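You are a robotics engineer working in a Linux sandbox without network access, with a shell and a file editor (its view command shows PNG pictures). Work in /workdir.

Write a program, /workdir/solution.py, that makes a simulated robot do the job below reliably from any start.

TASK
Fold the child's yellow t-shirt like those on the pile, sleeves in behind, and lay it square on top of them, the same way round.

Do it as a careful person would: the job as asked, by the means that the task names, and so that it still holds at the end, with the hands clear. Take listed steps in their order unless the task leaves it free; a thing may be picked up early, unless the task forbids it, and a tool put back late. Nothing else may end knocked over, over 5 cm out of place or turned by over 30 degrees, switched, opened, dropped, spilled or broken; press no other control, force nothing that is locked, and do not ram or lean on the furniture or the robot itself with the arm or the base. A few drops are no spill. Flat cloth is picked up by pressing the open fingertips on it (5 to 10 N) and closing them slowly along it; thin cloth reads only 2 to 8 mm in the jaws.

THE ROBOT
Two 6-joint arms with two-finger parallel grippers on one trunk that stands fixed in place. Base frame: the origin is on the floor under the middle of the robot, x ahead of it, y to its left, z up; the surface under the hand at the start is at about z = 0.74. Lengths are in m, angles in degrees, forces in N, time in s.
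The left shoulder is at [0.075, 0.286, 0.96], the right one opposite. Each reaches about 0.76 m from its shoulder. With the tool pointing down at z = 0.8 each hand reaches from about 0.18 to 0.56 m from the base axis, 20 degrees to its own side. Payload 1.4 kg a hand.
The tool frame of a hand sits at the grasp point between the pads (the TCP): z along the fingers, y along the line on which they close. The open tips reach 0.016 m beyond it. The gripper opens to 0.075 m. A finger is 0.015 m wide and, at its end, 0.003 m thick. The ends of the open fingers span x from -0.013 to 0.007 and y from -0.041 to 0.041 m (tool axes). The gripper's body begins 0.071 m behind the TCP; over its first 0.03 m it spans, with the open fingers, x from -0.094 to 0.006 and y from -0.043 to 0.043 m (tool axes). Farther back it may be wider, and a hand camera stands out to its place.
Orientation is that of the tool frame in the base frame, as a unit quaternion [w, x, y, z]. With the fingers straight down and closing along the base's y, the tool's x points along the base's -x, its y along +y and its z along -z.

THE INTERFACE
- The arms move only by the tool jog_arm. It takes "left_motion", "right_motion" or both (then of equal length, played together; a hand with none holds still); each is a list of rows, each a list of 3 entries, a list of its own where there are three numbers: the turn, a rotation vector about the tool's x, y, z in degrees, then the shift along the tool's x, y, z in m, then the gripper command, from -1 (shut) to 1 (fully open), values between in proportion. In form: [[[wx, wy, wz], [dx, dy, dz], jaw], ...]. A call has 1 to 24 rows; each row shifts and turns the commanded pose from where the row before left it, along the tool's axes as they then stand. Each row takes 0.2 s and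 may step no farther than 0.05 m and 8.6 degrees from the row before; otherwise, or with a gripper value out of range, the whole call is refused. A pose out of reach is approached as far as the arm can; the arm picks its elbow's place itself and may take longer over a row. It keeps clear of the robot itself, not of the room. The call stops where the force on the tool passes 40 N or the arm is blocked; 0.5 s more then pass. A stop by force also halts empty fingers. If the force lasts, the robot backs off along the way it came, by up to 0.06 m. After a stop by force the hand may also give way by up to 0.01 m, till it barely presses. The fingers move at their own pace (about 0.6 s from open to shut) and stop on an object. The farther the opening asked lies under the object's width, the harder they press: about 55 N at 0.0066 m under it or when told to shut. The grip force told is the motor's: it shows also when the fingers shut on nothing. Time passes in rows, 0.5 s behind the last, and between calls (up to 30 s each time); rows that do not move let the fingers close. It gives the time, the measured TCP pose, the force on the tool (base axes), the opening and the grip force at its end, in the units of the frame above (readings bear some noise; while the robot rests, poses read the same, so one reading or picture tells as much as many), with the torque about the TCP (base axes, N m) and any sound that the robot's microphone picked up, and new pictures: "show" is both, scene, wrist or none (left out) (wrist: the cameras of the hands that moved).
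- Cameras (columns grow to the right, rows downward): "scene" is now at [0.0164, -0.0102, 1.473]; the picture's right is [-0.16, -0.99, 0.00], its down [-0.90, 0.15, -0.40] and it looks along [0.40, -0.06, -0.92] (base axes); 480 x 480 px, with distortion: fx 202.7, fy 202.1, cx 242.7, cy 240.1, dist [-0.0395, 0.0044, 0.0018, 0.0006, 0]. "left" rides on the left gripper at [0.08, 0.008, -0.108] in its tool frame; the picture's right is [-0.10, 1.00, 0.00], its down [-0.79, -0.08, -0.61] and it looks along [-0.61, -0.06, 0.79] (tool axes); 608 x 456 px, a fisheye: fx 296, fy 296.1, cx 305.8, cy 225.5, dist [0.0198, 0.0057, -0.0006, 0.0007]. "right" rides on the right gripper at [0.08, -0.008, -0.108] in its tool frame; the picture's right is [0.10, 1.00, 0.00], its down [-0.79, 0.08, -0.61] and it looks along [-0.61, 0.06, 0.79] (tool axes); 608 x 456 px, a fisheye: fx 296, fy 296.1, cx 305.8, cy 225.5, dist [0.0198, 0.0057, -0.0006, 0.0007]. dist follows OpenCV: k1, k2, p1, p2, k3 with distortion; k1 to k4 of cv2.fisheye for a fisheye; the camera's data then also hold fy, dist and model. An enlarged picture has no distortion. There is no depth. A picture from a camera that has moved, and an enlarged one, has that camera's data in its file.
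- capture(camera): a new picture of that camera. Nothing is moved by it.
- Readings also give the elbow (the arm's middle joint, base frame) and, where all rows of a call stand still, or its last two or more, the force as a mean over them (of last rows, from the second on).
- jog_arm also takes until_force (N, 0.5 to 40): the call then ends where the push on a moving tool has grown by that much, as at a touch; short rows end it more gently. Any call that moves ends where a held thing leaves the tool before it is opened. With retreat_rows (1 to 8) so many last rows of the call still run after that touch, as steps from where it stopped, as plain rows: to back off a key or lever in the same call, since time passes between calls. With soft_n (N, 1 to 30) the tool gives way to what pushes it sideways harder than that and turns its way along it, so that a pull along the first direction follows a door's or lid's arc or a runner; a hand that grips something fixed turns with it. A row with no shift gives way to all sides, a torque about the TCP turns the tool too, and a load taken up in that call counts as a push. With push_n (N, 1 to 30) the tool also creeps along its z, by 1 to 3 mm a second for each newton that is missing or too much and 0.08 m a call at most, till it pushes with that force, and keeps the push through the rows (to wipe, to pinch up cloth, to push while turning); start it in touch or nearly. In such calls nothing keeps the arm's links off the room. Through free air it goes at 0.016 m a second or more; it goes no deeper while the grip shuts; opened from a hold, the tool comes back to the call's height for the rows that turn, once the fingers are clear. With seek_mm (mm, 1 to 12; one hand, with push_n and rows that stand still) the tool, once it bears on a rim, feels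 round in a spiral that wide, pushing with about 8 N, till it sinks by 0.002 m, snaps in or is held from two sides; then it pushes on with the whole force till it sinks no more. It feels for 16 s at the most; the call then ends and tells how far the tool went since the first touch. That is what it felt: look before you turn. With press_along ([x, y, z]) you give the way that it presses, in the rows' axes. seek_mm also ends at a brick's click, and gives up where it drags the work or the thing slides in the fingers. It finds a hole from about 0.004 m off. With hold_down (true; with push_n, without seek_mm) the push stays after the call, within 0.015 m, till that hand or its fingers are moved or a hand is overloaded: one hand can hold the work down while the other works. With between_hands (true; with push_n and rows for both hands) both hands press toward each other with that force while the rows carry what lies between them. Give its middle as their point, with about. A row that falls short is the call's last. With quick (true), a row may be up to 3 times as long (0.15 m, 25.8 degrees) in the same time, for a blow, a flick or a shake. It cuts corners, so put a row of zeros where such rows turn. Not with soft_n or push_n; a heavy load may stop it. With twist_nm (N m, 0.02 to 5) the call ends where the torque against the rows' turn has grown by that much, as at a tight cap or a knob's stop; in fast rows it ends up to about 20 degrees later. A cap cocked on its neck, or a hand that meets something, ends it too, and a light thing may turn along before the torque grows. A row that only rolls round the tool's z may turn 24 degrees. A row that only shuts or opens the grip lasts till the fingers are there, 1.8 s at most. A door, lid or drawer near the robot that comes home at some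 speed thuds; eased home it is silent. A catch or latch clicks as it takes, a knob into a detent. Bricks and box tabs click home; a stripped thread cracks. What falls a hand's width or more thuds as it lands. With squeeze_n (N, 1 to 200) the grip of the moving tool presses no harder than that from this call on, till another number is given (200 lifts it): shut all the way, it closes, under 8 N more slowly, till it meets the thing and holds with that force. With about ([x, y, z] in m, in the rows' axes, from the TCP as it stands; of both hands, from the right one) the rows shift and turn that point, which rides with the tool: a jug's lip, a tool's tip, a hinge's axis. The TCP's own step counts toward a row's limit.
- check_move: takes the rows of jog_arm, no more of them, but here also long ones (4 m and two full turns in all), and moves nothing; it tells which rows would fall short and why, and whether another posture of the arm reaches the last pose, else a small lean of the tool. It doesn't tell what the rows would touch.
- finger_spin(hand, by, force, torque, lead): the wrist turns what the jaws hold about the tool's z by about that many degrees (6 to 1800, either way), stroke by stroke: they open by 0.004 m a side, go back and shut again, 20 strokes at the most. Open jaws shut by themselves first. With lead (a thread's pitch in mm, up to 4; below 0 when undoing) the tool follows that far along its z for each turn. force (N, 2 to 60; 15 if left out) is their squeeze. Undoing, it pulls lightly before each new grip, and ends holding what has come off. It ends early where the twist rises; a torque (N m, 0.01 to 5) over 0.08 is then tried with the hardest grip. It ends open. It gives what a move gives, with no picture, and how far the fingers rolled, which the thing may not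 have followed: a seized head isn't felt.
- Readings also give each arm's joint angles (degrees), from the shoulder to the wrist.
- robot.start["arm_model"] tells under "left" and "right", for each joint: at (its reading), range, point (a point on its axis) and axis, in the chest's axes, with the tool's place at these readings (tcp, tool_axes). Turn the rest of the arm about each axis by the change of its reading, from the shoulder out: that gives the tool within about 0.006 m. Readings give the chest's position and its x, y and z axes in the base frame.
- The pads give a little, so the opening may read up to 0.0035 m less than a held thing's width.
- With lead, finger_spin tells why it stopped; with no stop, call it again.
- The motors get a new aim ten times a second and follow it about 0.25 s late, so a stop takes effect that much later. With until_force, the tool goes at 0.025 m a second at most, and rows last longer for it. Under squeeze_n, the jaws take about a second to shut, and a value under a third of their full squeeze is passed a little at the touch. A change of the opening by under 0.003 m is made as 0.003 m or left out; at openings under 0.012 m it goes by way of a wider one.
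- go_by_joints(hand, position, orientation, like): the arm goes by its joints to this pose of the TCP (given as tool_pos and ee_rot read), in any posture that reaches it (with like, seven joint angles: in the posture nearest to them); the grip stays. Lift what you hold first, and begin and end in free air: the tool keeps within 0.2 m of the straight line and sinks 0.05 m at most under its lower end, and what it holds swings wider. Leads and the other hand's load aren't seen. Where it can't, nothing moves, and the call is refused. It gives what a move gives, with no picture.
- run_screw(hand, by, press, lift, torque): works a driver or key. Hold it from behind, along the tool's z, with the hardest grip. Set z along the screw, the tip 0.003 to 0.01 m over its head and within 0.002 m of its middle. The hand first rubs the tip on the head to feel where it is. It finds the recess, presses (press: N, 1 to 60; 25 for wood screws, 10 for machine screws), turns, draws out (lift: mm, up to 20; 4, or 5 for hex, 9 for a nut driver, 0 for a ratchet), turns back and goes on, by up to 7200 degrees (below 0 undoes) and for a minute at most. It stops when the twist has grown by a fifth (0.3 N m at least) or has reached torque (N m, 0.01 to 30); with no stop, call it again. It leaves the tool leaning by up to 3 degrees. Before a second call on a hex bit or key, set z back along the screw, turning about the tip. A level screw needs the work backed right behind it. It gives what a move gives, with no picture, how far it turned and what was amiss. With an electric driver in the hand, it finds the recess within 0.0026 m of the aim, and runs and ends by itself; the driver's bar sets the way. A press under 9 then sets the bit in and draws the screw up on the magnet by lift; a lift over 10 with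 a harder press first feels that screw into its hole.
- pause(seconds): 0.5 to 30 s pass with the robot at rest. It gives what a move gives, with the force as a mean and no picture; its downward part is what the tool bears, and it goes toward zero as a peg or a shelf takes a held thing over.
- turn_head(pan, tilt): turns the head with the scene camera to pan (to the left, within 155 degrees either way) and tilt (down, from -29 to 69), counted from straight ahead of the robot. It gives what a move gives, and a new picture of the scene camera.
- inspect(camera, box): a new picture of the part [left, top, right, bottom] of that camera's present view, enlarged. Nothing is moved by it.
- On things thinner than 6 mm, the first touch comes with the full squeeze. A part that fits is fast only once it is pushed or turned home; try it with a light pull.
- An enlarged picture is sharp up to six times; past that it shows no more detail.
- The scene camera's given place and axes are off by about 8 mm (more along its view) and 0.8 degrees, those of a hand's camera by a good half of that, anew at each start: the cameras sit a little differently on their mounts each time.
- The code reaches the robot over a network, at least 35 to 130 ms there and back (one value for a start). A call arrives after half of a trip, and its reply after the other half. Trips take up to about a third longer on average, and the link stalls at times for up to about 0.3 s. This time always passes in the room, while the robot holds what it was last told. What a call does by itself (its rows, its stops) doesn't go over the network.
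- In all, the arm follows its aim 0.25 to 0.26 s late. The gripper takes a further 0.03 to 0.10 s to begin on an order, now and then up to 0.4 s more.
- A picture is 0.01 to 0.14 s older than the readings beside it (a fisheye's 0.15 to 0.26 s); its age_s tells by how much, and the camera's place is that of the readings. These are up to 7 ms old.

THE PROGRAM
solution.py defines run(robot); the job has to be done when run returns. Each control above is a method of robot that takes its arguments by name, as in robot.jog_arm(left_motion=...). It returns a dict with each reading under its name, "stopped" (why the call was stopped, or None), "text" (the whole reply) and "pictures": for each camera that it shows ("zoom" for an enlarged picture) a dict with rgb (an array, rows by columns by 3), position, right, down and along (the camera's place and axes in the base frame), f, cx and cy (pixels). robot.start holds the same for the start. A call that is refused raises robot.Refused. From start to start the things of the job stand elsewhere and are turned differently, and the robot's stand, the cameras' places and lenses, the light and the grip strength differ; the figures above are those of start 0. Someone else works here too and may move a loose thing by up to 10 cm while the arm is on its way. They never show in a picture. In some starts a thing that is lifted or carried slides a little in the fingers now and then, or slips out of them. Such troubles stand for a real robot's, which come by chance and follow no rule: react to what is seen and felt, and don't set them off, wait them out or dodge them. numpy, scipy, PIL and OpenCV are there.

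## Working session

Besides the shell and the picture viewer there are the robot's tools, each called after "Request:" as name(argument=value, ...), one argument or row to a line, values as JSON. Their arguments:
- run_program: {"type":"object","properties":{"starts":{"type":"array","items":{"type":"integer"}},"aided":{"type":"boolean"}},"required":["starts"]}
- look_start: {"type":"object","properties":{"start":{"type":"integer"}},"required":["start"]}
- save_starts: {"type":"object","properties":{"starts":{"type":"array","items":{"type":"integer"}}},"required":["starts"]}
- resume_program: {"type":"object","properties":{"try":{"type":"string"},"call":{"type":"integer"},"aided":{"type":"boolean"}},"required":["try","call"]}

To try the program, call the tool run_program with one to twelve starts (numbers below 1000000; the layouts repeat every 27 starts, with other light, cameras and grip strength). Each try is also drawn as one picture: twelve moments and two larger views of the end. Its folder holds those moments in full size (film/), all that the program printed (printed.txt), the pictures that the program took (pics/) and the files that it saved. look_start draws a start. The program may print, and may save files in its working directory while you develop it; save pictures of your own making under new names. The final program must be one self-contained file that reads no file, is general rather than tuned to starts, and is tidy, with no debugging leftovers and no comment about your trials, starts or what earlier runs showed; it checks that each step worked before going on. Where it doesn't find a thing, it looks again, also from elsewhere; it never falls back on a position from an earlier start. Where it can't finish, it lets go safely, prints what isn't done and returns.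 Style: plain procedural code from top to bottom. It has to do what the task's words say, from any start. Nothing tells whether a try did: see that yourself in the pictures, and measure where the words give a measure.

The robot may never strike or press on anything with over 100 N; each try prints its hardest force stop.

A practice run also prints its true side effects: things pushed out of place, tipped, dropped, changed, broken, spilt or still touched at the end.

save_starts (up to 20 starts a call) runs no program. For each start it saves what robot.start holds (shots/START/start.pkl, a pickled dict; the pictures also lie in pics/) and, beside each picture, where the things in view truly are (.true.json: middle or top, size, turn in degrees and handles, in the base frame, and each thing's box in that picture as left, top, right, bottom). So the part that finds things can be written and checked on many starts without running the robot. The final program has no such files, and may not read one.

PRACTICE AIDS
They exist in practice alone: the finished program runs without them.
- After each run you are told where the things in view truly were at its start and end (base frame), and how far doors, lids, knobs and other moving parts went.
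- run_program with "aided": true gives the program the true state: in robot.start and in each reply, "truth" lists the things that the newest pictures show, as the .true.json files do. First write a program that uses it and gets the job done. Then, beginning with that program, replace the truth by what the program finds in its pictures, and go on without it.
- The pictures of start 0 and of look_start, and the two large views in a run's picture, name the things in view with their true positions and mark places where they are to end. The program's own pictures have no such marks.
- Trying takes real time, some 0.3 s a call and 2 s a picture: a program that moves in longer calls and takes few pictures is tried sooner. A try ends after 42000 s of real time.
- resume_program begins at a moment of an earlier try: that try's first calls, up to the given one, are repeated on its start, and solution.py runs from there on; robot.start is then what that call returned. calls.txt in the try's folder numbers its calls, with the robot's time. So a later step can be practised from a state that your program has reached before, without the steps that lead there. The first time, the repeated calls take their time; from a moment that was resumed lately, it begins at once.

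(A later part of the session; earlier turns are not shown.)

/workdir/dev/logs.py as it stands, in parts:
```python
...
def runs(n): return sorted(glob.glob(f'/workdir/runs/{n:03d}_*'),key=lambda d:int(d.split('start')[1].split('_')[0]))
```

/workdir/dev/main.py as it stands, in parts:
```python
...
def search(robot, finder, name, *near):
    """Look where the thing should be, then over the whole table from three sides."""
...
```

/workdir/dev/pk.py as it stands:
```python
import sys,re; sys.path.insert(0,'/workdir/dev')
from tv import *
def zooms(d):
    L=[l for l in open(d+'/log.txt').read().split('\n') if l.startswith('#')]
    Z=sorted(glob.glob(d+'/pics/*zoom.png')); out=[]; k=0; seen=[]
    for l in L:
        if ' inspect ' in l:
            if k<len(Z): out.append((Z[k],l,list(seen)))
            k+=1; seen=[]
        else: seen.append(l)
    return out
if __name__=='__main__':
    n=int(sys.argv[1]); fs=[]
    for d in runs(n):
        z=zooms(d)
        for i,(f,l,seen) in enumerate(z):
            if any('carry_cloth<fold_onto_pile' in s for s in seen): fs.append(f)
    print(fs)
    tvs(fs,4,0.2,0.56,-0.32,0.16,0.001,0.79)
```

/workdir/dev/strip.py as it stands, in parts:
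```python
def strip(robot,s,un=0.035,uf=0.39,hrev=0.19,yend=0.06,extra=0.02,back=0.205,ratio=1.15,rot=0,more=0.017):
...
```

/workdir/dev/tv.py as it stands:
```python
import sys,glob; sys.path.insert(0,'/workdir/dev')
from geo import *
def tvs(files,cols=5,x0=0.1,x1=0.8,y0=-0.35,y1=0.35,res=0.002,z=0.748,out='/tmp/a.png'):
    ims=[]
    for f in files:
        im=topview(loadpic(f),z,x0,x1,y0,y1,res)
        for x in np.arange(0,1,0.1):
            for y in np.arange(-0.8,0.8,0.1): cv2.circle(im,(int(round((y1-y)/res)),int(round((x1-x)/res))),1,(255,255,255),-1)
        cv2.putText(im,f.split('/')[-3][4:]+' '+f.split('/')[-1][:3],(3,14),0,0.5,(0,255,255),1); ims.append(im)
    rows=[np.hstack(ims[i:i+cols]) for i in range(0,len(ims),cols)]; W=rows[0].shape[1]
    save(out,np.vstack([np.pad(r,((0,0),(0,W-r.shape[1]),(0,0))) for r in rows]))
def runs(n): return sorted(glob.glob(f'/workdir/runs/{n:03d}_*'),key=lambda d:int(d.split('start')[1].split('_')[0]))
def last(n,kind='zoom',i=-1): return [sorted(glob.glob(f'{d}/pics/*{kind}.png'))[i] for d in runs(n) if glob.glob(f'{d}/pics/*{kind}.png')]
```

View /tmp/a.png

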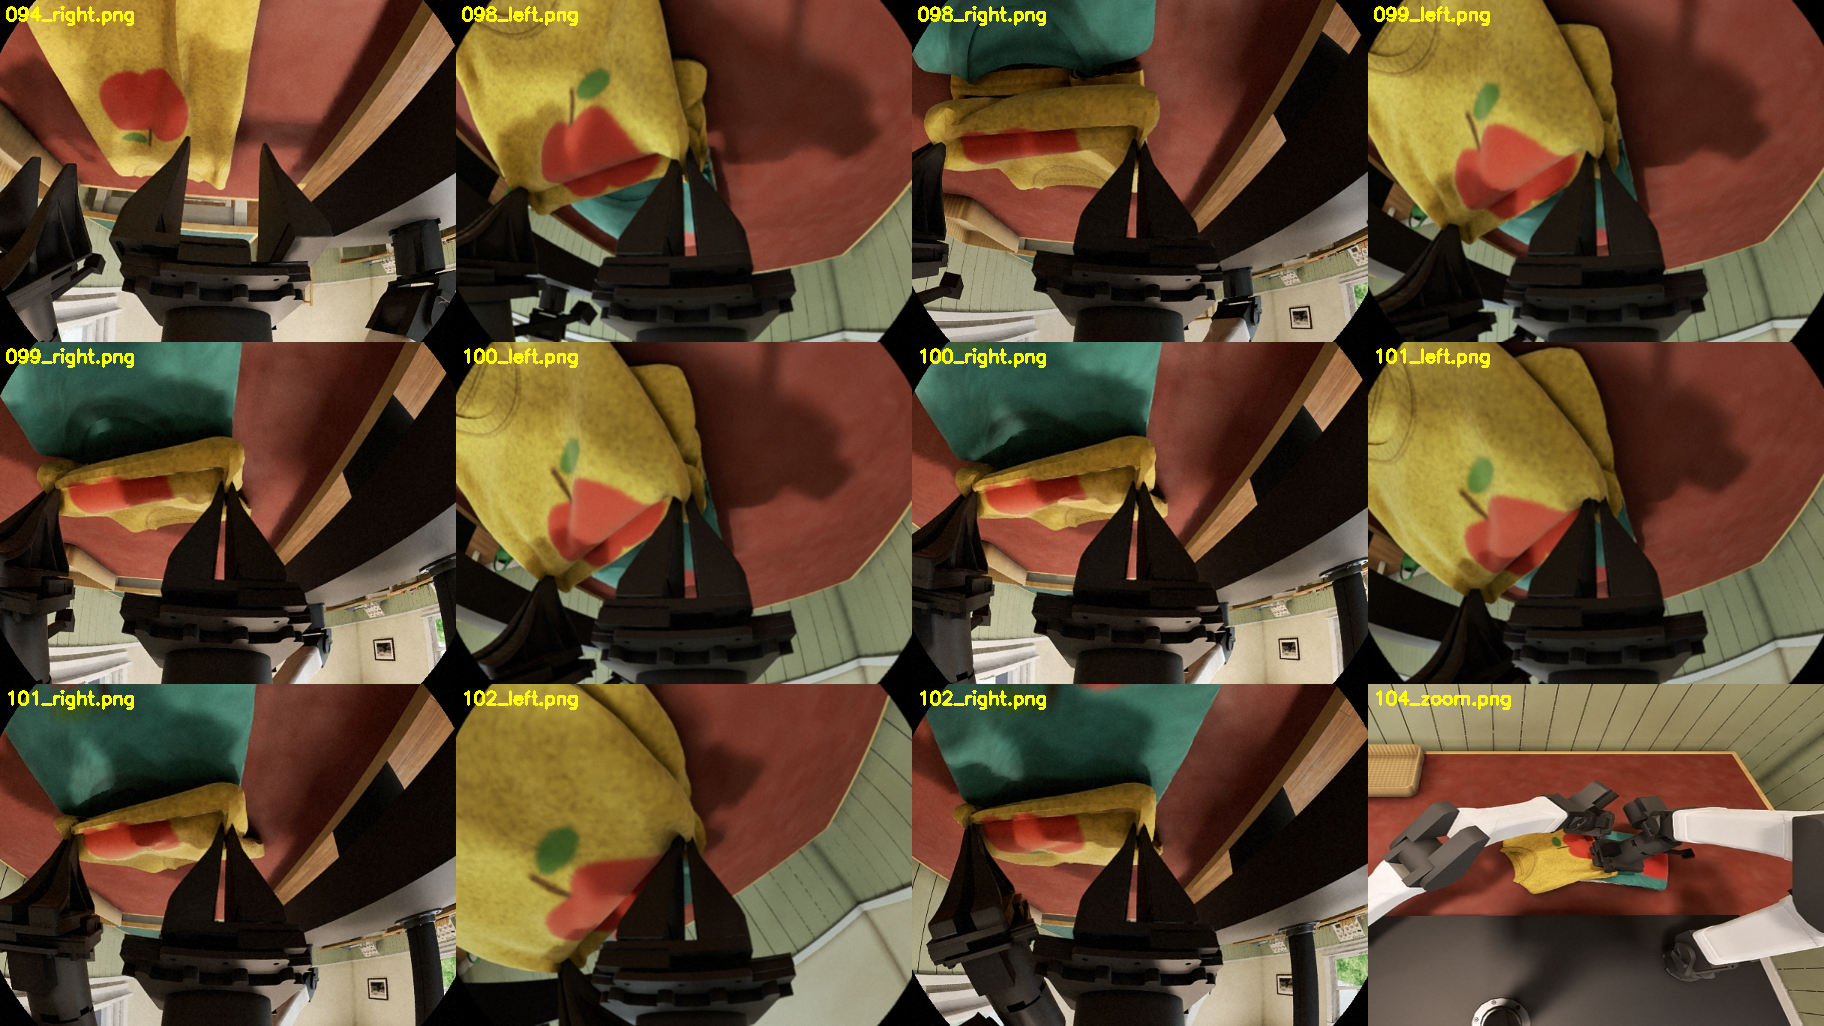

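```bash
cd /workdir && for d in runs/030_*; do echo == $d; grep -E "look_at_pile|carry_cloth<fold_onto" -A0 $d/log.txt | grep -B1 -A2 "carry_cloth" | grep "look_at_pile" | cut -c1-70; grep -A2 "carry_cloth<fold_onto" $d/log.txt | grep " p=" | cut -c1-110; done 2>/dev/null | head -90; python3 dev/pk.py 30
```

```text
== runs/030_start270
#105 inspect look<search<look_at_pile t=None real=3313
     l p=[0.446 0.02  0.822] e=[-1. -0. -7.] rot=[ 0. -1. -2.] F=[-3.1, 2.6, 0.0] w=5.2
     r p=[0.293 0.019 0.826] e=[ -4. -13.  -2.] rot=[-5.  2. -1.] F=[0.8, 1.4, -1.5] w=2.9
     l p=[ 0.441 -0.218  0.804] e=[ 9.  6. -1.] rot=[ 2. -1.  1.] F=[-3.0, 4.5, 4.2] w=5.2
     r p=[ 0.288 -0.215  0.808] e=[ 6.  4. -3.] rot=[ 1. -0. -0.] F=[0.3, 0.1, 1.0] w=2.9
== runs/030_start272
== runs/030_start277
#76 inspect look<search<look_at_pile t=None real=2765
     l p=[0.423 0.005 0.818] e=[ -7.   3. -10.] rot=[ 1. -1. -1.] F=[-6.2, 2.0, -0.1] w=3.0
     r p=[0.268 0.021 0.83 ] e=[ 2. -9.  2.] rot=[-4.  1.  0.] F=[3.5, 1.2, -0.4] w=3.4
     l p=[ 0.39  -0.234  0.812] e=[6. 3. 6.] rot=[ 1.  0. -1.] F=[0.2, 6.7, 15.2] w=3.0
     r p=[ 0.246 -0.21   0.814] e=[6. 1. 3.] rot=[ 0. -1.  0.] F=[3.7, 0.0, 1.2] w=3.4
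== runs/030_start280
== runs/030_start281
#88 inspect look<search<look_at_pile t=None real=3078
     l p=[0.452 0.024 0.823] e=[-9.  2. -5.] rot=[ 0.  0. -2.] F=[-5.3, 1.1, -0.7] w=5.2
     r p=[0.299 0.011 0.828] e=[ 3. -9. -0.] rot=[-4.  1. -0.] F=[3.6, 1.8, 0.0] w=2.7
     l p=[ 0.456 -0.221  0.811] e=[16. -2.  5.] rot=[-0. -2. -0.] F=[0.9, 3.0, 10.8] w=5.2
     r p=[ 0.307 -0.231  0.812] e=[10. -0.  1.] rot=[ 0. -1.  0.] F=[2.9, 1.0, 0.3] w=2.7
== runs/030_start282
#158 inspect look<search<look_at_pile t=None real=3428
     l p=[ 0.452 -0.023  0.819] e=[-4.  1. -9.] rot=[ 0. -1. -2.] F=[-4.6, 1.7, -0.6] w=3.2
     r p=[ 0.265 -0.001  0.826] e=[ 2. -8. -3.] rot=[-3.  1. -1.] F=[3.0, 1.1, 0.3] w=3.2
     l p=[ 0.433 -0.252  0.812] e=[ 5. -1.  6.] rot=[-0.  0. -1.] F=[-5.7, 7.5, 6.0] w=3.2
     r p=[ 0.26  -0.219  0.812] e=[8. 8. 1.] rot=[ 2. -1.  1.] F=[0.9, 1.9, 5.8] w=3.2
== runs/030_start287
#111 inspect look<search<look_at_pile t=None real=3413
     l p=[0.415 0.007 0.824] e=[-8.  0. -4.] rot=[-0.  0. -1.] F=[-4.7, 2.0, 0.5] w=3.6
     r p=[ 0.268 -0.019  0.824] e=[ 3. -6. -4.] rot=[-3. -0. -1.] F=[2.0, 1.9, -0.4] w=2.9
     l p=[ 0.402 -0.226  0.814] e=[11.  2.  6.] rot=[ 1. -1.  0.] F=[-3.8, 6.1, 10.1] w=3.6
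     r p=[ 0.257 -0.253  0.815] e=[8. 1. 4.] rot=[ 0. -1.  0.] F=[2.6, -0.2, 0.7] w=2.9
== runs/030_start288
#100 inspect look<search<look_at_pile t=None real=3694
     l p=[ 0.459 -0.002  0.823] e=[-1. -1. -5.] rot=[-0. -1. -2.] F=[-3.7, 0.7, 0.3] w=3.0
     r p=[ 0.25  -0.021  0.826] e=[ 0. -7. -2.] rot=[-3. -0. -2.] F=[1.0, 1.8, -0.1] w=1.1
     l p=[ 0.46  -0.235  0.813] e=[ 4. -1.  7.] rot=[-1. -0. -0.] F=[-1.6, 3.2, 6.7] w=3.0
     r p=[ 0.255 -0.256  0.81 ] e=[ 7. -0. -1.] rot=[ 0. -0.  1.] F=[1.1, 0.4, 0.3] w=1.1
== runs/030_start289
#111 inspect look<search<look_at_pile t=None real=2865
     l p=[0.456 0.029 0.822] e=[-6.  2. -7.] rot=[ 0. -1. -2.] F=[-4.8, 1.5, 1.7] w=2.9
     r p=[0.266 0.032 0.828] e=[ -0. -11.  -0.] rot=[-5.  1. -0.] F=[3.1, 1.8, -0.6] w=3.2
     l p=[ 0.443 -0.208  0.807] e=[8. 4. 1.] rot=[ 1. -1.  0.] F=[-4.4, 5.2, 4.1] w=2.9
     r p=[ 0.258 -0.194  0.811] e=[6. 3. 0.] rot=[ 1. -0.  0.] F=[0.1, 0.1, 0.7] w=3.2
== runs/030_start291
#134 inspect look<search<look_at_pile t=None real=3491
     l p=[ 0.465 -0.011  0.819] e=[-1. -3. -9.] rot=[-0. -2. -1.] F=[-3.5, 1.8, 0.4] w=2.0
     r p=[ 0.259 -0.042  0.82 ] e=[ 5. -0. -8.] rot=[-1. -1. -0.] F=[2.0, 1.2, -1.2] w=1.7
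     l p=[ 0.456 -0.246  0.807] e=[3. 3. 2.] rot=[ 0.  1. -0.] F=[-1.6, 2.7, 5.7] w=1.7
     r p=[ 0.259 -0.286  0.814] e=[ 4. -2.  2.] rot=[ 0. -1.  0.] F=[0.1, 1.4, 1.2] w=1.7
== runs/030_start293
== runs/030_start294
#78 inspect look<search<look_at_pile t=None real=2883
     l p=[0.434 0.015 0.823] e=[-6.  1. -6.] rot=[ 1. -0. -1.] F=[-2.9, 1.2, -0.2] w=3.4
     r p=[0.256 0.019 0.826] e=[ -1. -11.  -2.] rot=[-5.  1.  0.] F=[2.3, 1.9, 0.2] w=3.1
     l p=[ 0.413 -0.233  0.801] e=[ 9.  4. -5.] rot=[ 2. -2.  0.] F=[-3.3, 3.2, 0.4] w=3.4
     r p=[ 0.235 -0.215  0.809] e=[ 5.  4. -3.] rot=[ 1. -0. -0.] F=[2.4, 0.4, 0.1] w=3.1
['/workdir/runs/030_start270/pics/130_zoom.png', '/workdir/runs/030_start277/pics/096_zoom.png', '/workdir/runs/030_start281/pics/110_zoom.png', '/workdir/runs/030_start282/pics/188_zoom.png', '/workdir/runs/030_start287/pics/138_zoom.png', '/workdir/runs/030_start288/pics/124_zoom.png', '/workdir/runs/030_start289/pics/139_zoom.png', '/workdir/runs/030_start291/pics/161_zoom.png', '/workdir/runs/030_start294/pics/100_zoom.png']
```

View /tmp/a.png

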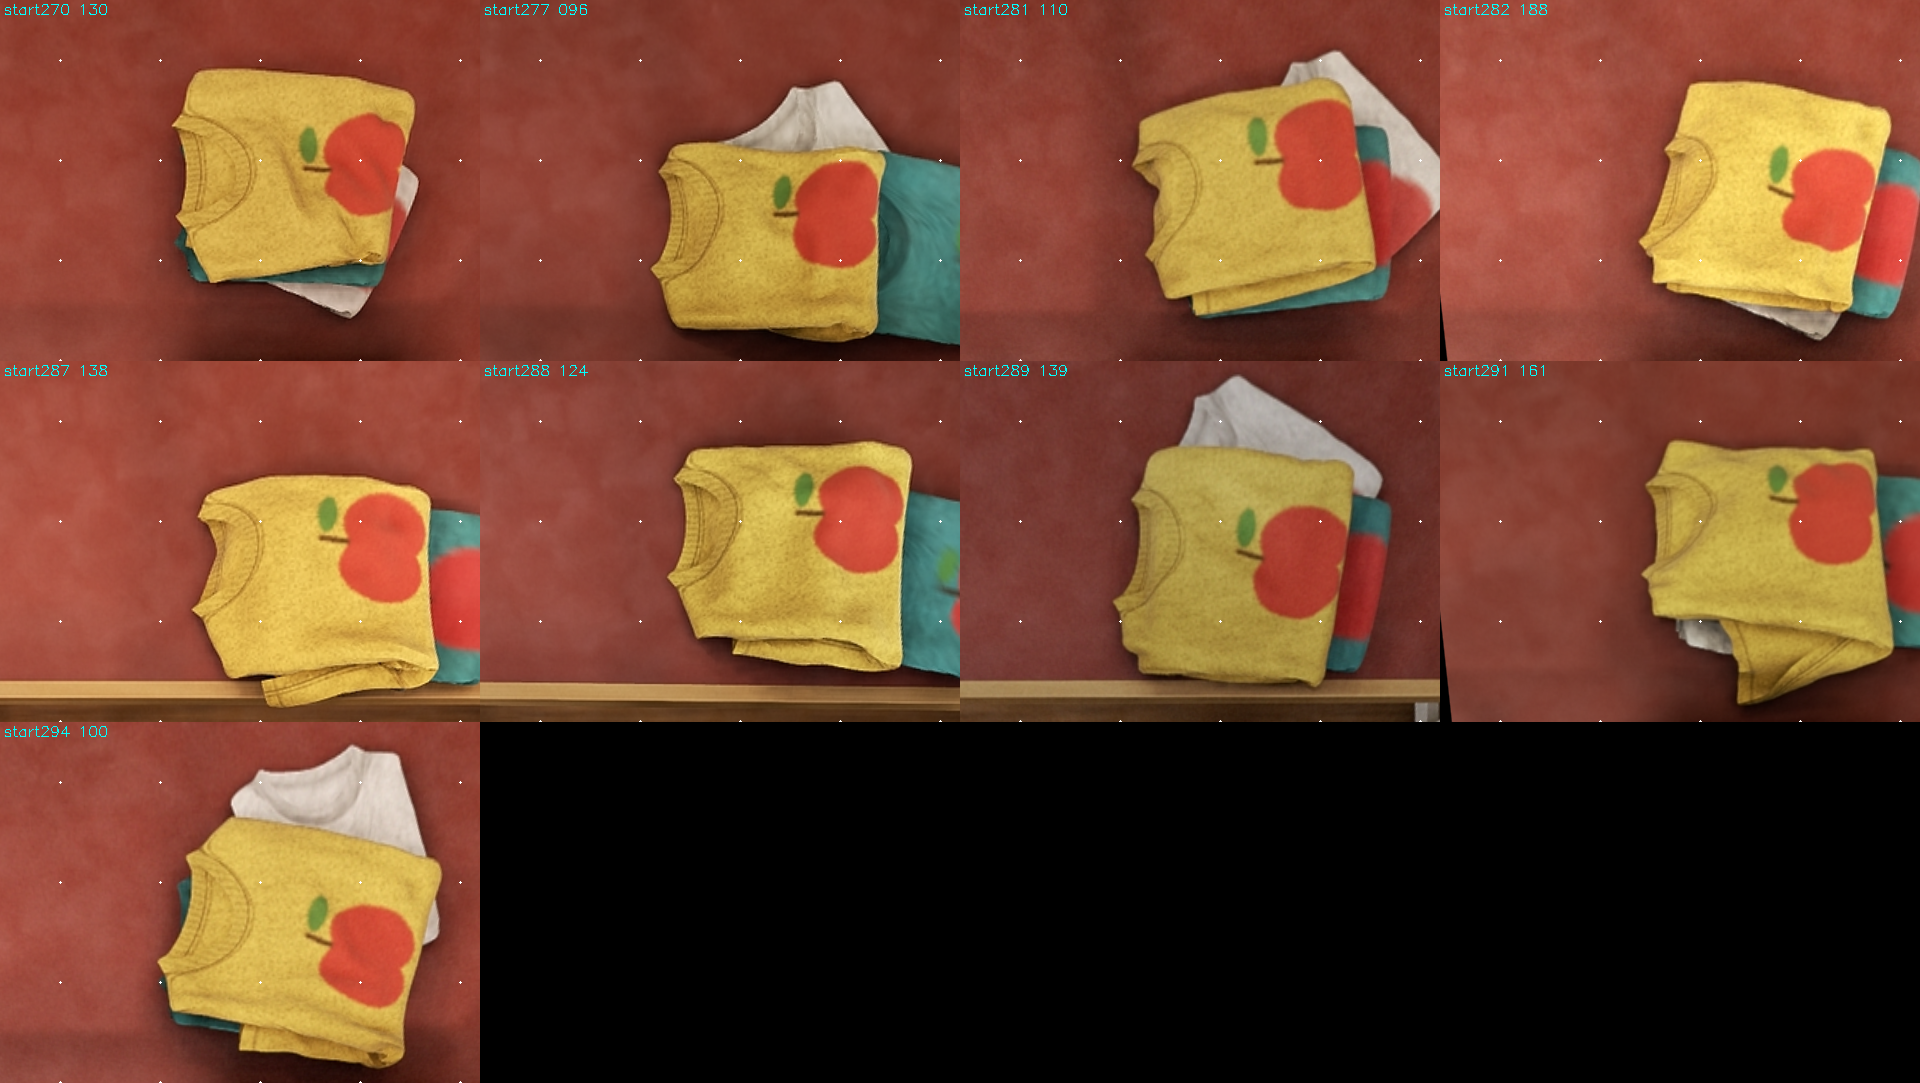

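```bash
cd /workdir && for n in $(ls runs | cut -c1-3 | sort -u); do echo "$n: $(ls -d runs/${n}_* | wc -l) $(for d in runs/${n}_*; do grep -m1 -h -i 'variant' $d/log.txt 2>/dev/null | cut -c9-110; done | tr '\n' ';' | cut -c1-700)"; done; ls -lt dev | head -60
```

```text
002: 1 
004: 1 
006: 4 
007: 12 
008: 1 
009: 10 
010: 12 
011: 4 
012: 12 
013: 1 
014: 1 
015: 12 
016: 12 
017: 1 
018: 1 
019: 12 
020: 1 
021: 1 
022: 12 0 {};10 {'between': False};11 {'h': 0.085, 'between': False};14 {'inside': 0.02, 'w': 0.06};17 {'h': 0.085};18 {};19 {'h': 0.14, 'between': False};23 {'h': 0.085, 'inside': 0.0};24 {'h': 0.085, 'gap': 0.06};3 {'h': 0.085};5 {'h': 0.14};9 {'h': 0.085, 'inside': 0.02, 'w': 0.06};
023: 1 
024: 1 
025: 12 0 {};10 {'between': False};11 {'h': 0.085, 'between': False};14 {'inside': 0.02, 'w': 0.06};17 {'h': 0.085};18 {};19 {'h': 0.14, 'between': False};23 {'h': 0.085, 'inside': 0.0};24 {'h': 0.085, 'gap': 0.06};3 {'h': 0.085};5 {'h': 0.14};9 {'h': 0.085, 'inside': 0.02, 'w': 0.06};
026: 12 0 {};10 {};11 {'force': 5, 'lean': 35};17 {'force': 12};18 {};19 {'touch': False, 'force': 5};23 {};24 {'lean': 41};3 {'force': 5};4 {'touch': False};5 {'force': 12};9 {'lean': 35};
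027: 10 0 None;10 None;11 None;12 None;17 None;18 None;19 None;21 None;23 None;24 None;
028: 1 
029: 10 0 None;10 None;11 None;12 None;17 None;18 None;19 None;21 None;23 None;24 None;
030: 12 26 None;24 None;22 None;9 None;11 None;20 None;18 None;16 None;24 None;5 None;23 None;21 None;
033: 12 431 None;434 None;432 None;25 None;11 None;425 None;422 None;7 None;190 None;438 None;14 None;3 None;
total 400
-rw-r--r-- 1 agent agent  2010 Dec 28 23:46 fit.py
-rw-r--r-- 1 agent agent 41702 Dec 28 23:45 main.py
-rw-r--r-- 1 agent agent  2286 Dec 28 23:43 col.py
-rw-r--r-- 1 agent agent   854 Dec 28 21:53 pl.py
-rw-r--r-- 1 agent agent  3360 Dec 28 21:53 wrap.py
-rw-r--r-- 1 agent agent  4985 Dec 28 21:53 dry2.py
-rw-r--r-- 1 agent agent  2360 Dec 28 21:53 plan.py
-rw-r--r-- 1 agent agent  1179 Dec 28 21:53 x1.py
-rw-r--r-- 1 agent agent 39265 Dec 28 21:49 main_029.py
-rw-r--r-- 1 agent agent   406 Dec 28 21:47 seg.py
-rw-r--r-- 1 agent agent  1179 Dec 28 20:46 x2.py
-rw-r--r-- 1 agent agent   960 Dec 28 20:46 seq.py
-rw-r--r-- 1 agent agent     7 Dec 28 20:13 var.py
-rw-r--r-- 1 agent agent   288 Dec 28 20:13 h.py
-rw-r--r-- 1 agent agent 35932 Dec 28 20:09 main_026.py
-rw-r--r-- 1 agent agent   565 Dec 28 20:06 tab.py
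-rw-r--r-- 1 agent agent   793 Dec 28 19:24 dry3.py
-rw-r--r-- 1 agent agent 35086 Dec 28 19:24 main_025.py
-rw-r--r-- 1 agent agent   676 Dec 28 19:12 pk.py
-rw-r--r-- 1 agent agent   747 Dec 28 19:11 piles.py
-rw-r--r-- 1 agent agent   450 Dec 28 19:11 sl.py
-rw-r--r-- 1 agent agent   496 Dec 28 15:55 pr.py
-rw-r--r-- 1 agent agent  1032 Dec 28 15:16 an_perc.py
-rw-r--r-- 1 agent agent   685 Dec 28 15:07 logs.py
-rw-r--r-- 1 agent agent  8865 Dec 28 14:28 e11.py
-rw-r--r-- 1 agent agent 25789 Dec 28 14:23 _probed.py
-rw-r--r-- 1 agent agent  2030 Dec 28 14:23 dry.py
-rw-r--r-- 1 agent agent  1491 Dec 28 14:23 pile0.py
-rw-r--r-- 1 agent agent  1568 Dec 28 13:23 probe.py
-rw-r--r-- 1 agent agent  6671 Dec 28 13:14 e10.py
-rw-r--r-- 1 agent agent  1526 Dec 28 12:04 strip.py
-rw-r--r-- 1 agent agent  5146 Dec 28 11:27 e9.py
-rw-r--r-- 1 agent agent   780 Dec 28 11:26 p1.py
-rw-r--r-- 1 agent agent  5429 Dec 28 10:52 e8.py
-rw-r--r-- 1 agent agent  1773 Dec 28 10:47 e7.py
-rw-r--r-- 1 agent agent  5138 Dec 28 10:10 rest.py
-rw-r--r-- 1 agent agent  1034 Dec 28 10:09 e6.py
-rw-r--r-- 1 agent agent   944 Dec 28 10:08 tv.py
-rw-r--r-- 1 agent agent   436 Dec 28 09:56 e5.py
-rw-r--r-- 1 agent agent  8546 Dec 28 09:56 lib0.py
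-rw-r--r-- 1 agent agent  1097 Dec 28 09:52 e4.py
-rw-r--r-- 1 agent agent   959 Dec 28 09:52 an3.py
-rw-r--r-- 1 agent agent  1624 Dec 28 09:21 e3.py
-rw-r--r-- 1 agent agent  1757 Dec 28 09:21 tilt.py
-rw-r--r-- 1 agent agent  2837 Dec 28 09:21 geo.py
-rw-r--r-- 1 agent agent  2448 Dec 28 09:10 e2.py
-rw-r--r-- 1 agent agent   464 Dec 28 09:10 mk.py
-rw-r--r-- 1 agent agent   778 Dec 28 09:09 ik.py
-rw-r--r-- 1 agent agent   572 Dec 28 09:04 mont.py
-rw-r--r-- 1 agent agent  1565 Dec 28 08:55 e1.py
```

```bash
cd /workdir && python3 - <<'E'
import sys; sys.path.insert(0,'dev')
from pk import *
fs=[]
for n in (25,22,19):
  for d in runs(n):
    try:
        z=zooms(d)
    except Exception as e: continue
    for i,(f,l,seen) in enumerate(z):
        if any('carry_cloth<fold_onto_pile' in s for s in seen): fs.append(f); print(f, open(d+'/log.txt').readline().strip())
if fs: tvs(fs,4,0.2,0.56,-0.32,0.16,0.001,0.79)
E
for n in 15 16 19; do head -c 300 $(ls -d runs/0${n}_* | head -1)/log.txt; echo; echo; done; sed -n 1,200p dev/e11.py | grep -n "VAR\|^V" -A6 | head -50
```

```text
/workdir/runs/025_start0/pics/091_zoom.png variant 0 {}
/workdir/runs/025_start14/pics/082_zoom.png variant 14 {'inside': 0.02, 'w': 0.06}
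/workdir/runs/025_start19/pics/099_zoom.png variant 19 {'h': 0.14, 'between': False}
/workdir/runs/025_start24/pics/119_zoom.png variant 24 {'h': 0.085, 'gap': 0.06}
off [-0.0098  0.0079]
[above] t=9.1 real=33 stop=None
   l p=[0.5416 0.0398 0.7648] err_mm=[-5.9  5.2 -1.4] rot=[1.2 1.6 0.8] F=[-0.1, -0.1, 1.0] w=0.0499 g=0.1
   r p=[0.2013 0.0343 0.7658] err_mm=[ 0.6 -1.1  0.8] rot=[-0.5  0.1 -0.7] F=[0.3, -0.1, 1.6] w=0.0499 g=0.1
[pinched] t=12.3 real=165 stop

off [-0.0101  0.0079]
[above] t=9.0 real=42 stop=None
   l p=[0.5418 0.0396 0.7654] err_mm=[-5.7  5.  -0.8] rot=[1.1 1.3 0.4] F=[-1.0, 0.5, 1.2] w=0.0499 g=0.1
   r p=[0.2015 0.0351 0.7661] err_mm=[ 0.8 -0.3  1.1] rot=[-0.3  0.1 -0.2] F=[0.1, -0.1, 1.6] w=0.0499 g=0.1
[pinched] t=11.4 real=190 stop=

off [-0.0098  0.0077]
[above] t=9.6 real=50 stop=None
   l p=[0.5416 0.0388 0.7632] err_mm=[-5.9  4.2 -1. ] rot=[1.4 1.3 0.2] F=[-0.6, 0.2, 0.7] w=0.0499 g=0.1
   r p=[0.1998 0.0326 0.7653] err_mm=[-0.9 -2.8  2.3] rot=[-1.   0.6 -0.4] F=[0.0, 0.0, 1.4] w=0.0499 g=0.1
[pinched] t=12.8 real=345 stop=N
```

View /tmp/a.png

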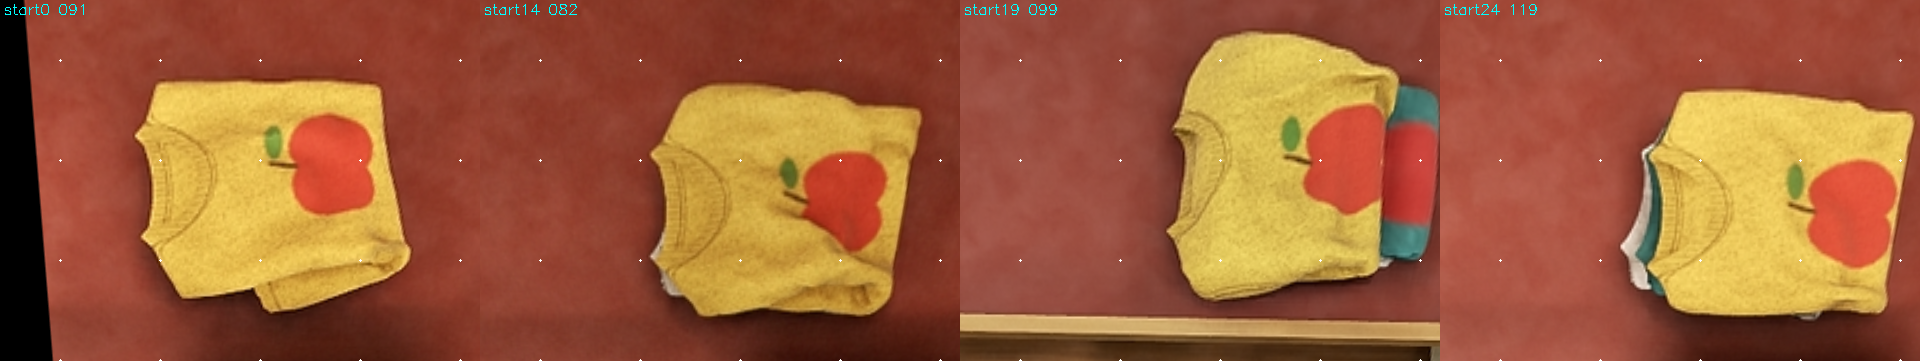

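```bash
cd /workdir && cat dev/e11.py | cut -c1-220; grep -n "^T = " -A2 dev/main_025.py; for s in 0 14 19 24; do grep -A2 "carry_cloth<fold_onto" runs/025_start$s/log.txt | grep " p=" | cut -c1-110; grep -E "> (look_at_pile|find_pile|find_strip|find_loaded)" runs/025_start$s/log.txt | cut -c1-160 | grep -B2 -A1 find_strip | tail -4; done
```

```text
def rect(P,ref=0):
    (cx,cy),(a,b),t=cv2.minAreaRect((P*1000).astype(np.float32)); t=(t-ref+45)%90-45+ref
    u,v=uv(t); U,V=P@u,P@v; u0,u1=np.percentile(U,[0.1,99.9]); v0,v1=np.percentile(V,[2,98])
    return u*(u0+u1)/2+v*(v0+v1)/2,t,u,v,u1-u0,(v1-v0)/0.96
def yellow_pts(pic,z=0.748):
    res=0.002; x1,y1=0.75,0.6
    f=cv2.GaussianBlur(topview(pic,z,0.1,x1,-0.75,y1,res),(0,0),0.8).astype(float)+3; R,G,B=f[...,0],f[...,1],f[...,2]
    m=((G>0.64*R)&(B<0.56*G)&(G>30)&(G<1.6*R)).astype(np.uint8)
    m=m&cv2.dilate(cv2.morphologyEx(m,cv2.MORPH_OPEN,np.ones((13,13))),np.ones((17,17)))
    cs,_=cv2.findContours(m,cv2.RETR_EXTERNAL,cv2.CHAIN_APPROX_NONE); k=max(cs,key=cv2.contourArea)
    m=np.zeros_like(m); cv2.drawContours(m,[k],0,1,-1); ij=np.argwhere(m)
    return np.c_[x1-ij[:,0]*res,y1-ij[:,1]*res]
def aside(robot,look=False):
    move(robot,dict(left=([0.14,0.60,1.0],ori(70)),right=([0.22,-0.52,0.98],ori(-40))),step=0.048)
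def look(robot): return robot.inspect(camera='scene',box=[80,110,360,390])['pictures']['zoom']
def xstrip(robot,th=85,un=0.035,uf=0.39,hrev=0.19,extra=0.02,back=0.205,ratio=1.15,more=0.017,hy=0.035):
    c,u,v=trueframe(things(robot.start)['yellow t-shirt']); t=np.degrees(np.arctan2(u[1],u[0]))
    pn=c+un*u+0.095*v; pf=c+uf*u+0.095*v; N,F='right','left'
    toe=12 if pn[1]>0.05 else 0
    RN=lean(N,[*pn,0.76],ori(t-toe),t-toe); RF=lean(F,[*pf,0.76],ori(t-toe),t-toe,33)
    move(robot,{F:([0.5,0.25,0.9],RF),N:([0.27,-0.12,0.88],ori(0))},step=0.048)
    pinch(robot,**{N:(pn,RN),F:(pf,RF)})
    a=np.array(S['r'][N+'_tool_pos'])[:2]; L=uf-un+0.004
    d,n=uv(th); P0=np.array([max(0.375,c[0]+0.075),hy])+un*d+0.095*n
    def k(p,ang,h,m=0,tf=20):
        d,n=uv(ang); q=p+d*L-m*n; A,B=[*p,0.742+h],[*q,0.742+h+m]
        return {N:(A,lean(N,A,ori(ang))),F:(B,lean(F,B,ori(ang,tf)))}
    def kk(y,h,m=0): return k(P0+n*y,th,h,m)
    x=max(a[0],0.25)
    checked(robot,k(a-0.05*v,t,0.09,0,33),k(np.array([x,a[1]*0.5-0.06]),t+5,0.2,0,33),k(np.array([0.26,-0.08]),20,0.31,0,33),k(np.array([0.27,-0.10]),45,0.36,0,30),k(np.array([0.30,-0.04]),70,0.37,0,25),kk(-back+ratio*(0
    checked(robot,*[kk(-back+ratio*(h-hrev),h,more) for h in np.linspace(0.37,hrev,4)[1:]],step=0.033); log('reverse')
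    hs=np.linspace(hrev,0.035,4)[1:]
    checked(robot,*[kk(-back+(back-extra)*(hrev-h)/(hrev-0.035),h,more*(h-0.035)/(hrev-0.035)) for h in hs],kk(0,0.028),step=0.03); log('laid')
    move(robot,{h:(None,None,jaw(0.03)) for h in HANDS},*still(HANDS,1),kk(0.02,0.045),kk(0.025,0.12)); log('released')
    move(robot,{F:([0.25,0.5,0.97],ori(75)),N:([0.3,-0.15,0.95],ori(30))},step=0.048)
    aside(robot)
def tips(c,ax,half,z):
    """both shut hands, their points at half from c along the axis ax (0: the left hand is at +y)"""
    k={}; v=uv(ax)[1]
    for h,s in zip(HANDS,(1,-1)):
        p=np.array([*(c+s*half*v),z]); R0=ori(ax,32,ax-90*s)
        R=lean(h,p-R0@[0,0,0.016],R0,ax); k[h]=(p-R@[-0.003,0,0.016],R,-1)
    return k
def pinch(robot,w=0.05,z=0.743,push=8,nclose=3,show=None,hover=0.04,vertical=False,**g):
    def at(h,dz):
        xy,R=g[h]; t=R@np.array([-0.003,0,0.016])
        return ([xy[0]-t[0],xy[1]-t[1],z+tipz(R,w)+dz],R,jaw(w))
    checked(robot,{h:at(h,hover) for h in g},step=0.048)
    move(robot,{h:at(h,0.004) for h in g}); log('above')
    sync()
    js=[jaw(w)]*4+list(np.linspace(jaw(w),-1,nclose+1)[1:])
    kw={'show':show} if show else {}
    d=sum(-g[h][1][2] for h in g)
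    if vertical: kw['press_along']=(d/np.linalg.norm(d)).tolist()
    r=play(robot,{h:[(*S[h],j) for j in js] for h in g},push_n=push,**kw); log('pinched')
    for h in g: S[h+'j']=-1
def onward(robot,*keys,step=0.025,**kw):
    for h in keys[0]:
        p,R=pose(S['r'],h); S[h]=(np.array([*S[h][0][:2],p[2]]),S[h][1])
    return play(robot,curve(keys,step),**kw)
def shove(robot,path,side,z=0.767):
    def k(c,psi,back,z):
        p=c-side*uv(psi)[1]*(0.0945+0.011+back); P=[*p,z]
        return dict(right=(P,lean('right',P,ori(psi-90*side,-8)),1))
    c,psi=path[0]
    move(robot,dict(right=([0.35,-0.45,0.93],ori(-50*side,10))),step=0.048)
    checked(robot,k(c,psi,0.045,0.85),k(c,psi,0.045,z+0.02),k(c,psi,0.025,z+0.012),step=0.045); log('beside')
    move(robot,k(c,psi,0.01,z+0.003),k(c,psi,0,z+0.002)); log('touch')
    for i in range(0,len(path)-1,8):
        part=path[i:i+9]; move(robot,*[k(c,psi,0,z) for c,psi in part[2:-1:2]+part[-1:]],step=0.025); log('pushed')
    note('planned',path[-1]); c,psi=S['end']=path[-1]
    move(robot,k(c,psi,0.025,0.775),k(c,psi,0.03,0.88))
def carry(robot,c,psi,c1,psi1,between=False,bite=0.01,z=0.753):
    q=90 if psi+psi1>100 else 0; half=(0.1145 if q else 0.0945)+0.003; a,b=psi-q,psi1-q
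    checked(robot,tips(c,a,half+0.05,0.87),step=0.048)
    checked(robot,tips(c,a,half+0.035,0.80),tips(c,a,half+0.03,z+0.015),tips(c,a,half+0.015,z+0.008),step=0.04); log('beside')
    n=int(max(abs(b-a)/10,np.linalg.norm(c1-c)/0.035))+1
    if between: bite=0.002
    keys=[tips(c+(c1-c)*s,a+(b-a)*s,half-bite,z) for s in np.arange(0,n+1)/n]
    t=check(robot,*keys)['text']
    if 'short' in t: note('CHECK',t[:400])
    move(robot,keys[0]); log('clamped')
    if between: onward(robot,*keys[1:],push_n=6,between_hands=True); log('carried')
    else:
        for i in range(1,n+1,3): onward(robot,*keys[i:i+3]); log('carried')
    note('planned',c1,psi1)
    move(robot,tips(c1,b,half+0.018,z+0.006),tips(c1,b,half+0.03,0.87)); S['end']=(c1,psi1)
def truth(r=None):
    for n,t in things(r or S['r']).items():
        if 'shirt' in n: note('   TRUTH',n,{k:v for k,v in t.items() if k in('centre','own_corners','neck','yaw','top_z')})
def clow(robot,off,prof,gap=0.04,inside=0.008,w=0.05,between=False,top=0.222,hend=0.068):
    P=yellow_pts(look(robot))+off
    if type(robot).__name__ in('Fake','Rec'): P=np.array([S['hem']+a*uv(85)[0]+b*uv(85)[1] for a in np.arange(0,0.452,0.004) for b in np.arange(-0.094,0.095,0.004)])
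    cs,t,u,v,L,W=rect(P,85); note('strip',cs,t,L,W)
    goal=cs-u*(L/2+gap+0.1145)
    c,psi=ptrue(robot)
    if c[1]<-0.28:
        path=route(c,psi,np.array([0.42,-0.23]),10); shove(robot,path,1); aside(robot); c,psi=ptrue(robot)
    if psi<45:
        carry(robot,c,psi,np.array([0.385,min(goal[1],-0.15)]),55,between); aside(robot); c,psi=ptrue(robot)
    carry(robot,c,psi,goal,t,between); aside(robot); c,psi=ptrue(robot)
    if abs((c-goal)@v)>0.008 or abs(psi-t)>4:
        carry(robot,c,psi,goal,t,between); aside(robot); c,psi=ptrue(robot)
    look(robot)
    m=cs+u*(L/2-top); a,b=edges(P,m,u,v); A,B=m+(a-inside)*v,m+(b+inside)*v; m=(A+B)/2
    RR=lean('right',[*A,0.76],ori(t),t,28); RL=lean('left',[*B,0.76],ori(t-180),t-180,28)
    move(robot,dict(left=([0.4,0.42,0.95],ori(-20,10)),right=([0.33,-0.1,0.93],ori(40,15))),dict(left=([*(B+0.04*u),0.86],RL),right=([*(A-0.04*u),0.86],RR)),step=0.048)
    pinch(robot,w=w,z=0.745,left=(B,RL),right=(A,RR),show='wrist',vertical=True)
    g=np.linalg.norm(np.subtract(S['r']['left_tool_pos'],S['r']['right_tool_pos'])[:2])/2+0.004
    e=c-0.10*uv(psi)[0]; D=np.linalg.norm(e-m)
    def k(s,h,gg=0):
        p=m+(e-m)*s/D; an=t+(psi-t)*min(s/D,1); n=uv(an)[1]; A,B=[*(p+(g+gg)*n),0.742+h],[*(p-(g+gg)*n),0.742+h]
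        return dict(right=(A,lean('right',A,ori(an),an,int(30-15*min(s/D,1)))),left=(B,lean('left',B,ori(an-180),an-180,20)))
    keys=[k(s if s>0 else D+s,h) for s,h in prof]
    checked(robot,*keys[:3],step=0.025,show='both'); log('half'); truth()
    checked(robot,*keys[3:],k(D,hend),step=0.025,show='both'); log('laid'); truth()
    move(robot,*opened(robot,HANDS,0.03),k(D,hend+0.012,0.015),k(D,0.15,0.03)); log('released')
    move(robot,dict(left=([0.4,0.2,0.98],ori(-30,10)),right=([0.28,-0.4,0.97],ori(20))),step=0.048); aside(robot)
def run(robot):
    init(robot); n=which(robot)
    robot.turn_head(pan=0,tilt=60); off=scene_off(robot)
    S['hem']=np.array([max(0.375,trueframe(things(robot.start)['yellow t-shirt'])[0][0]+0.075),0.035])
    def flat(h): return [(h*0.6,h*0.8),(h*1.1,h),(0.26,h),(-0.10,h),(-0.03,max(0.08,h*0.7))]
    V={0:dict(prof=flat(0.085)),1:dict(prof=flat(0.11),between=True),4:dict(prof=flat(0.14)),
       5:dict(prof=[(0.08,0.09),(0.15,0.15),(0.24,0.19),(-0.13,0.16),(-0.03,0.085)],gap=0.03,between=True),
       6:dict(prof=[(0.05,0.06),(0.1,0.08),(0.24,0.10),(-0.12,0.15),(-0.03,0.09)]),
       8:dict(prof=flat(0.11),inside=0.018,w=0.065),9:dict(prof=flat(0.11),inside=0.0,between=True),12:dict(prof=flat(0.11),inside=0.03),
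       14:dict(prof=flat(0.14),inside=0.018,w=0.06,between=True),21:dict(prof=flat(0.085),inside=0.018,w=0.06),24:dict(prof=flat(0.11),gap=0.06),3:dict(prof=flat(0.11))}
    xstrip(robot); clow(robot,off,**V[n])
    r=robot.inspect(camera='scene',box=[200,170,360,330]); truth(r); ptrue(robot)
    note('real',time.time()-S['t0'],S['r']['time_s'])
43:T = dict(vn=0.100, vf=0.106, uf=0.395, more=0.010, back=0.205, hrev=0.19, gap=0.04, inside=0.008, w=0.05,
44-         h=0.11, bias=0.0, short=0.014, hend=0.028, prof=None, between=True, level=1.0, push=8, tilt=25)
45-
     l p=[0.45  0.036 0.844] e=[-5.  2. -9.] F=[-4.7, 1.8, -0.3] w=4.1
     r p=[ 0.3   -0.023  0.85 ] e=[ 0. -6. -3.] F=[2.2, 1.8, -0.5] w=3.2
     l p=[ 0.454 -0.168  0.806] e=[ 4.  5. -2.] F=[-4.7, 4.5, 2.0] w=4.1
     r p=[ 0.299 -0.226  0.811] e=[5. 1. 0.] F=[1.6, 1.0, 1.0] w=3.2
   > find_pile {'middle': [0.381, -0.105], 'heading': 82.875, 'length': 0.227, 'width': 0.188}
   > find_pile {'middle': [0.38, -0.103], 'heading': 86.634, 'length': 0.228, 'width': 0.187}
   > find_strip {'hem': [0.378, 0.057], 'heading': 87.898, 'length': 0.412, 'widths': [0.171, 0.174, 0.174, 0.178, 0.176, 0.174, 0.176, 0.176, 0.15]}
   > find_loaded_pile {'middle': [0.369, -0.112], 'heading': 90.0, 'length': 0.273, 'width': 0.243}
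     l p=[0.435 0.141 0.842] e=[  1. 133. -11.] F=[-2.5, 0.3, -0.5] w=4.3
     r p=[0.31  0.134 0.846] e=[  7. 110.  -7.] F=[3.7, 3.3, -0.2] w=5.5
     l p=[0.436 0.007 0.858] e=[ 1. -0.  5.] F=[-5.2, 1.9, -0.3] w=4.3
     r p=[0.308 0.021 0.853] e=[ 5. -3.  0.] F=[3.3, 1.2, 0.2] w=5.5
     l p=[ 0.426 -0.211  0.805] e=[ 6.  7. -1.] F=[-5.6, 5.7, 4.4] w=4.3
     r p=[ 0.295 -0.203  0.81 ] e=[ 6.  2. -2.] F=[1.8, -0.1, 0.9] w=5.5
   > find_pile {'middle': [0.405, -0.157], 'heading': 45.0, 'length': 0.23, 'width': 0.194}
   > find_pile {'middle': [0.358, -0.127], 'heading': 84.806, 'length': 0.232, 'width': 0.192}
   > find_strip {'hem': [0.367, 0.043], 'heading': 85.77, 'length': 0.419, 'widths': [0.208, 0.209, 0.203, 0.207, 0.205, 0.205, 0.201, 0.19, 0.177]}
   > find_loaded_pile {'middle': [0.362, -0.146], 'heading': 90.0, 'length': 0.273, 'width': 0.245}
     l p=[0.461 0.013 0.876] e=[-7.  0. -7.] F=[-4.2, 2.3, -0.2] w=3.8
     r p=[0.301 0.019 0.884] e=[ 1. -4.  0.] F=[2.6, 1.9, 0.7] w=6.1
     l p=[ 0.469 -0.219  0.806] e=[2. 1. 1.] F=[-4.5, 3.9, 4.9] w=3.8
     r p=[ 0.305 -0.218  0.81 ] e=[ 3. -1. -1.] F=[1.1, 0.0, 2.3] w=5.1
   > find_pile {'middle': [0.406, -0.133], 'heading': 91.848, 'length': 0.235, 'width': 0.196}
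   > find_pile {'middle': [0.395, -0.131], 'heading': 90.0, 'length': 0.235, 'width': 0.195}
   > find_strip {'hem': [0.392, 0.04], 'heading': 88.698, 'length': 0.429, 'widths': [0.216, 0.207, 0.205, 0.208, 0.21, 0.206, 0.207, 0.205, 0.198]}
   > find_loaded_pile {'middle': [0.394, -0.183], 'heading': 86.424, 'length': 0.276, 'width': 0.276}
     l p=[0.439 0.022 0.818] e=[ -4.   3. -10.] F=[-2.9, 1.8, -0.4] w=2.9
     r p=[0.276 0.016 0.827] e=[ -3. -13.  -1.] F=[2.0, 1.2, -0.9] w=3.2
     l p=[ 0.423 -0.235  0.804] e=[ 8.  5. -1.] F=[-0.4, 1.3, 1.3] w=2.9
     r p=[ 0.255 -0.234  0.81 ] e=[ 6.  3. -1.] F=[0.0, 1.2, 0.1] w=3.2
   > find_pile {'middle': [0.359, -0.159], 'heading': 87.138, 'length': 0.238, 'width': 0.196}
   > find_pile {'middle': [0.354, -0.152], 'heading': 84.289, 'length': 0.239, 'width': 0.197}
   > find_strip {'hem': [0.377, 0.043], 'heading': 83.984, 'length': 0.432, 'widths': [0.173, 0.178, 0.182, 0.187, 0.189, 0.191, 0.194, 0.19, 0.181]}
   > find_loaded_pile {'middle': [0.354, -0.17], 'heading': 81.254, 'length': 0.268, 'width': 0.24}
```

```bash
cd /workdir && python3 - <<'E'
import cv2,glob,numpy as np,re
ims=[]
for s in (542,547,558):
    d=f'runs/033_start{s}'
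    L=[l for l in open(d+'/log.txt') if ' capture ' in l]
    k=[i for i,l in enumerate(L) if 'hand_error<fold_onto' in l][0]
    fs=[f for f in sorted(glob.glob(d+'/pics/*.png')) if re.search('left|right',f) and not f.split('/')[-1].startswith('000')]
    row=[]
    for f in fs[k:k+4]:
        im=cv2.resize(cv2.imread(f),(456,342)); cv2.putText(im,f[9:],(5,20),0,0.6,(0,255,255),2); row.append(im)
    ims.append(np.hstack(row))
cv2.imwrite('/tmp/a.png',np.vstack(ims))
E
```

```text
(no output)
```

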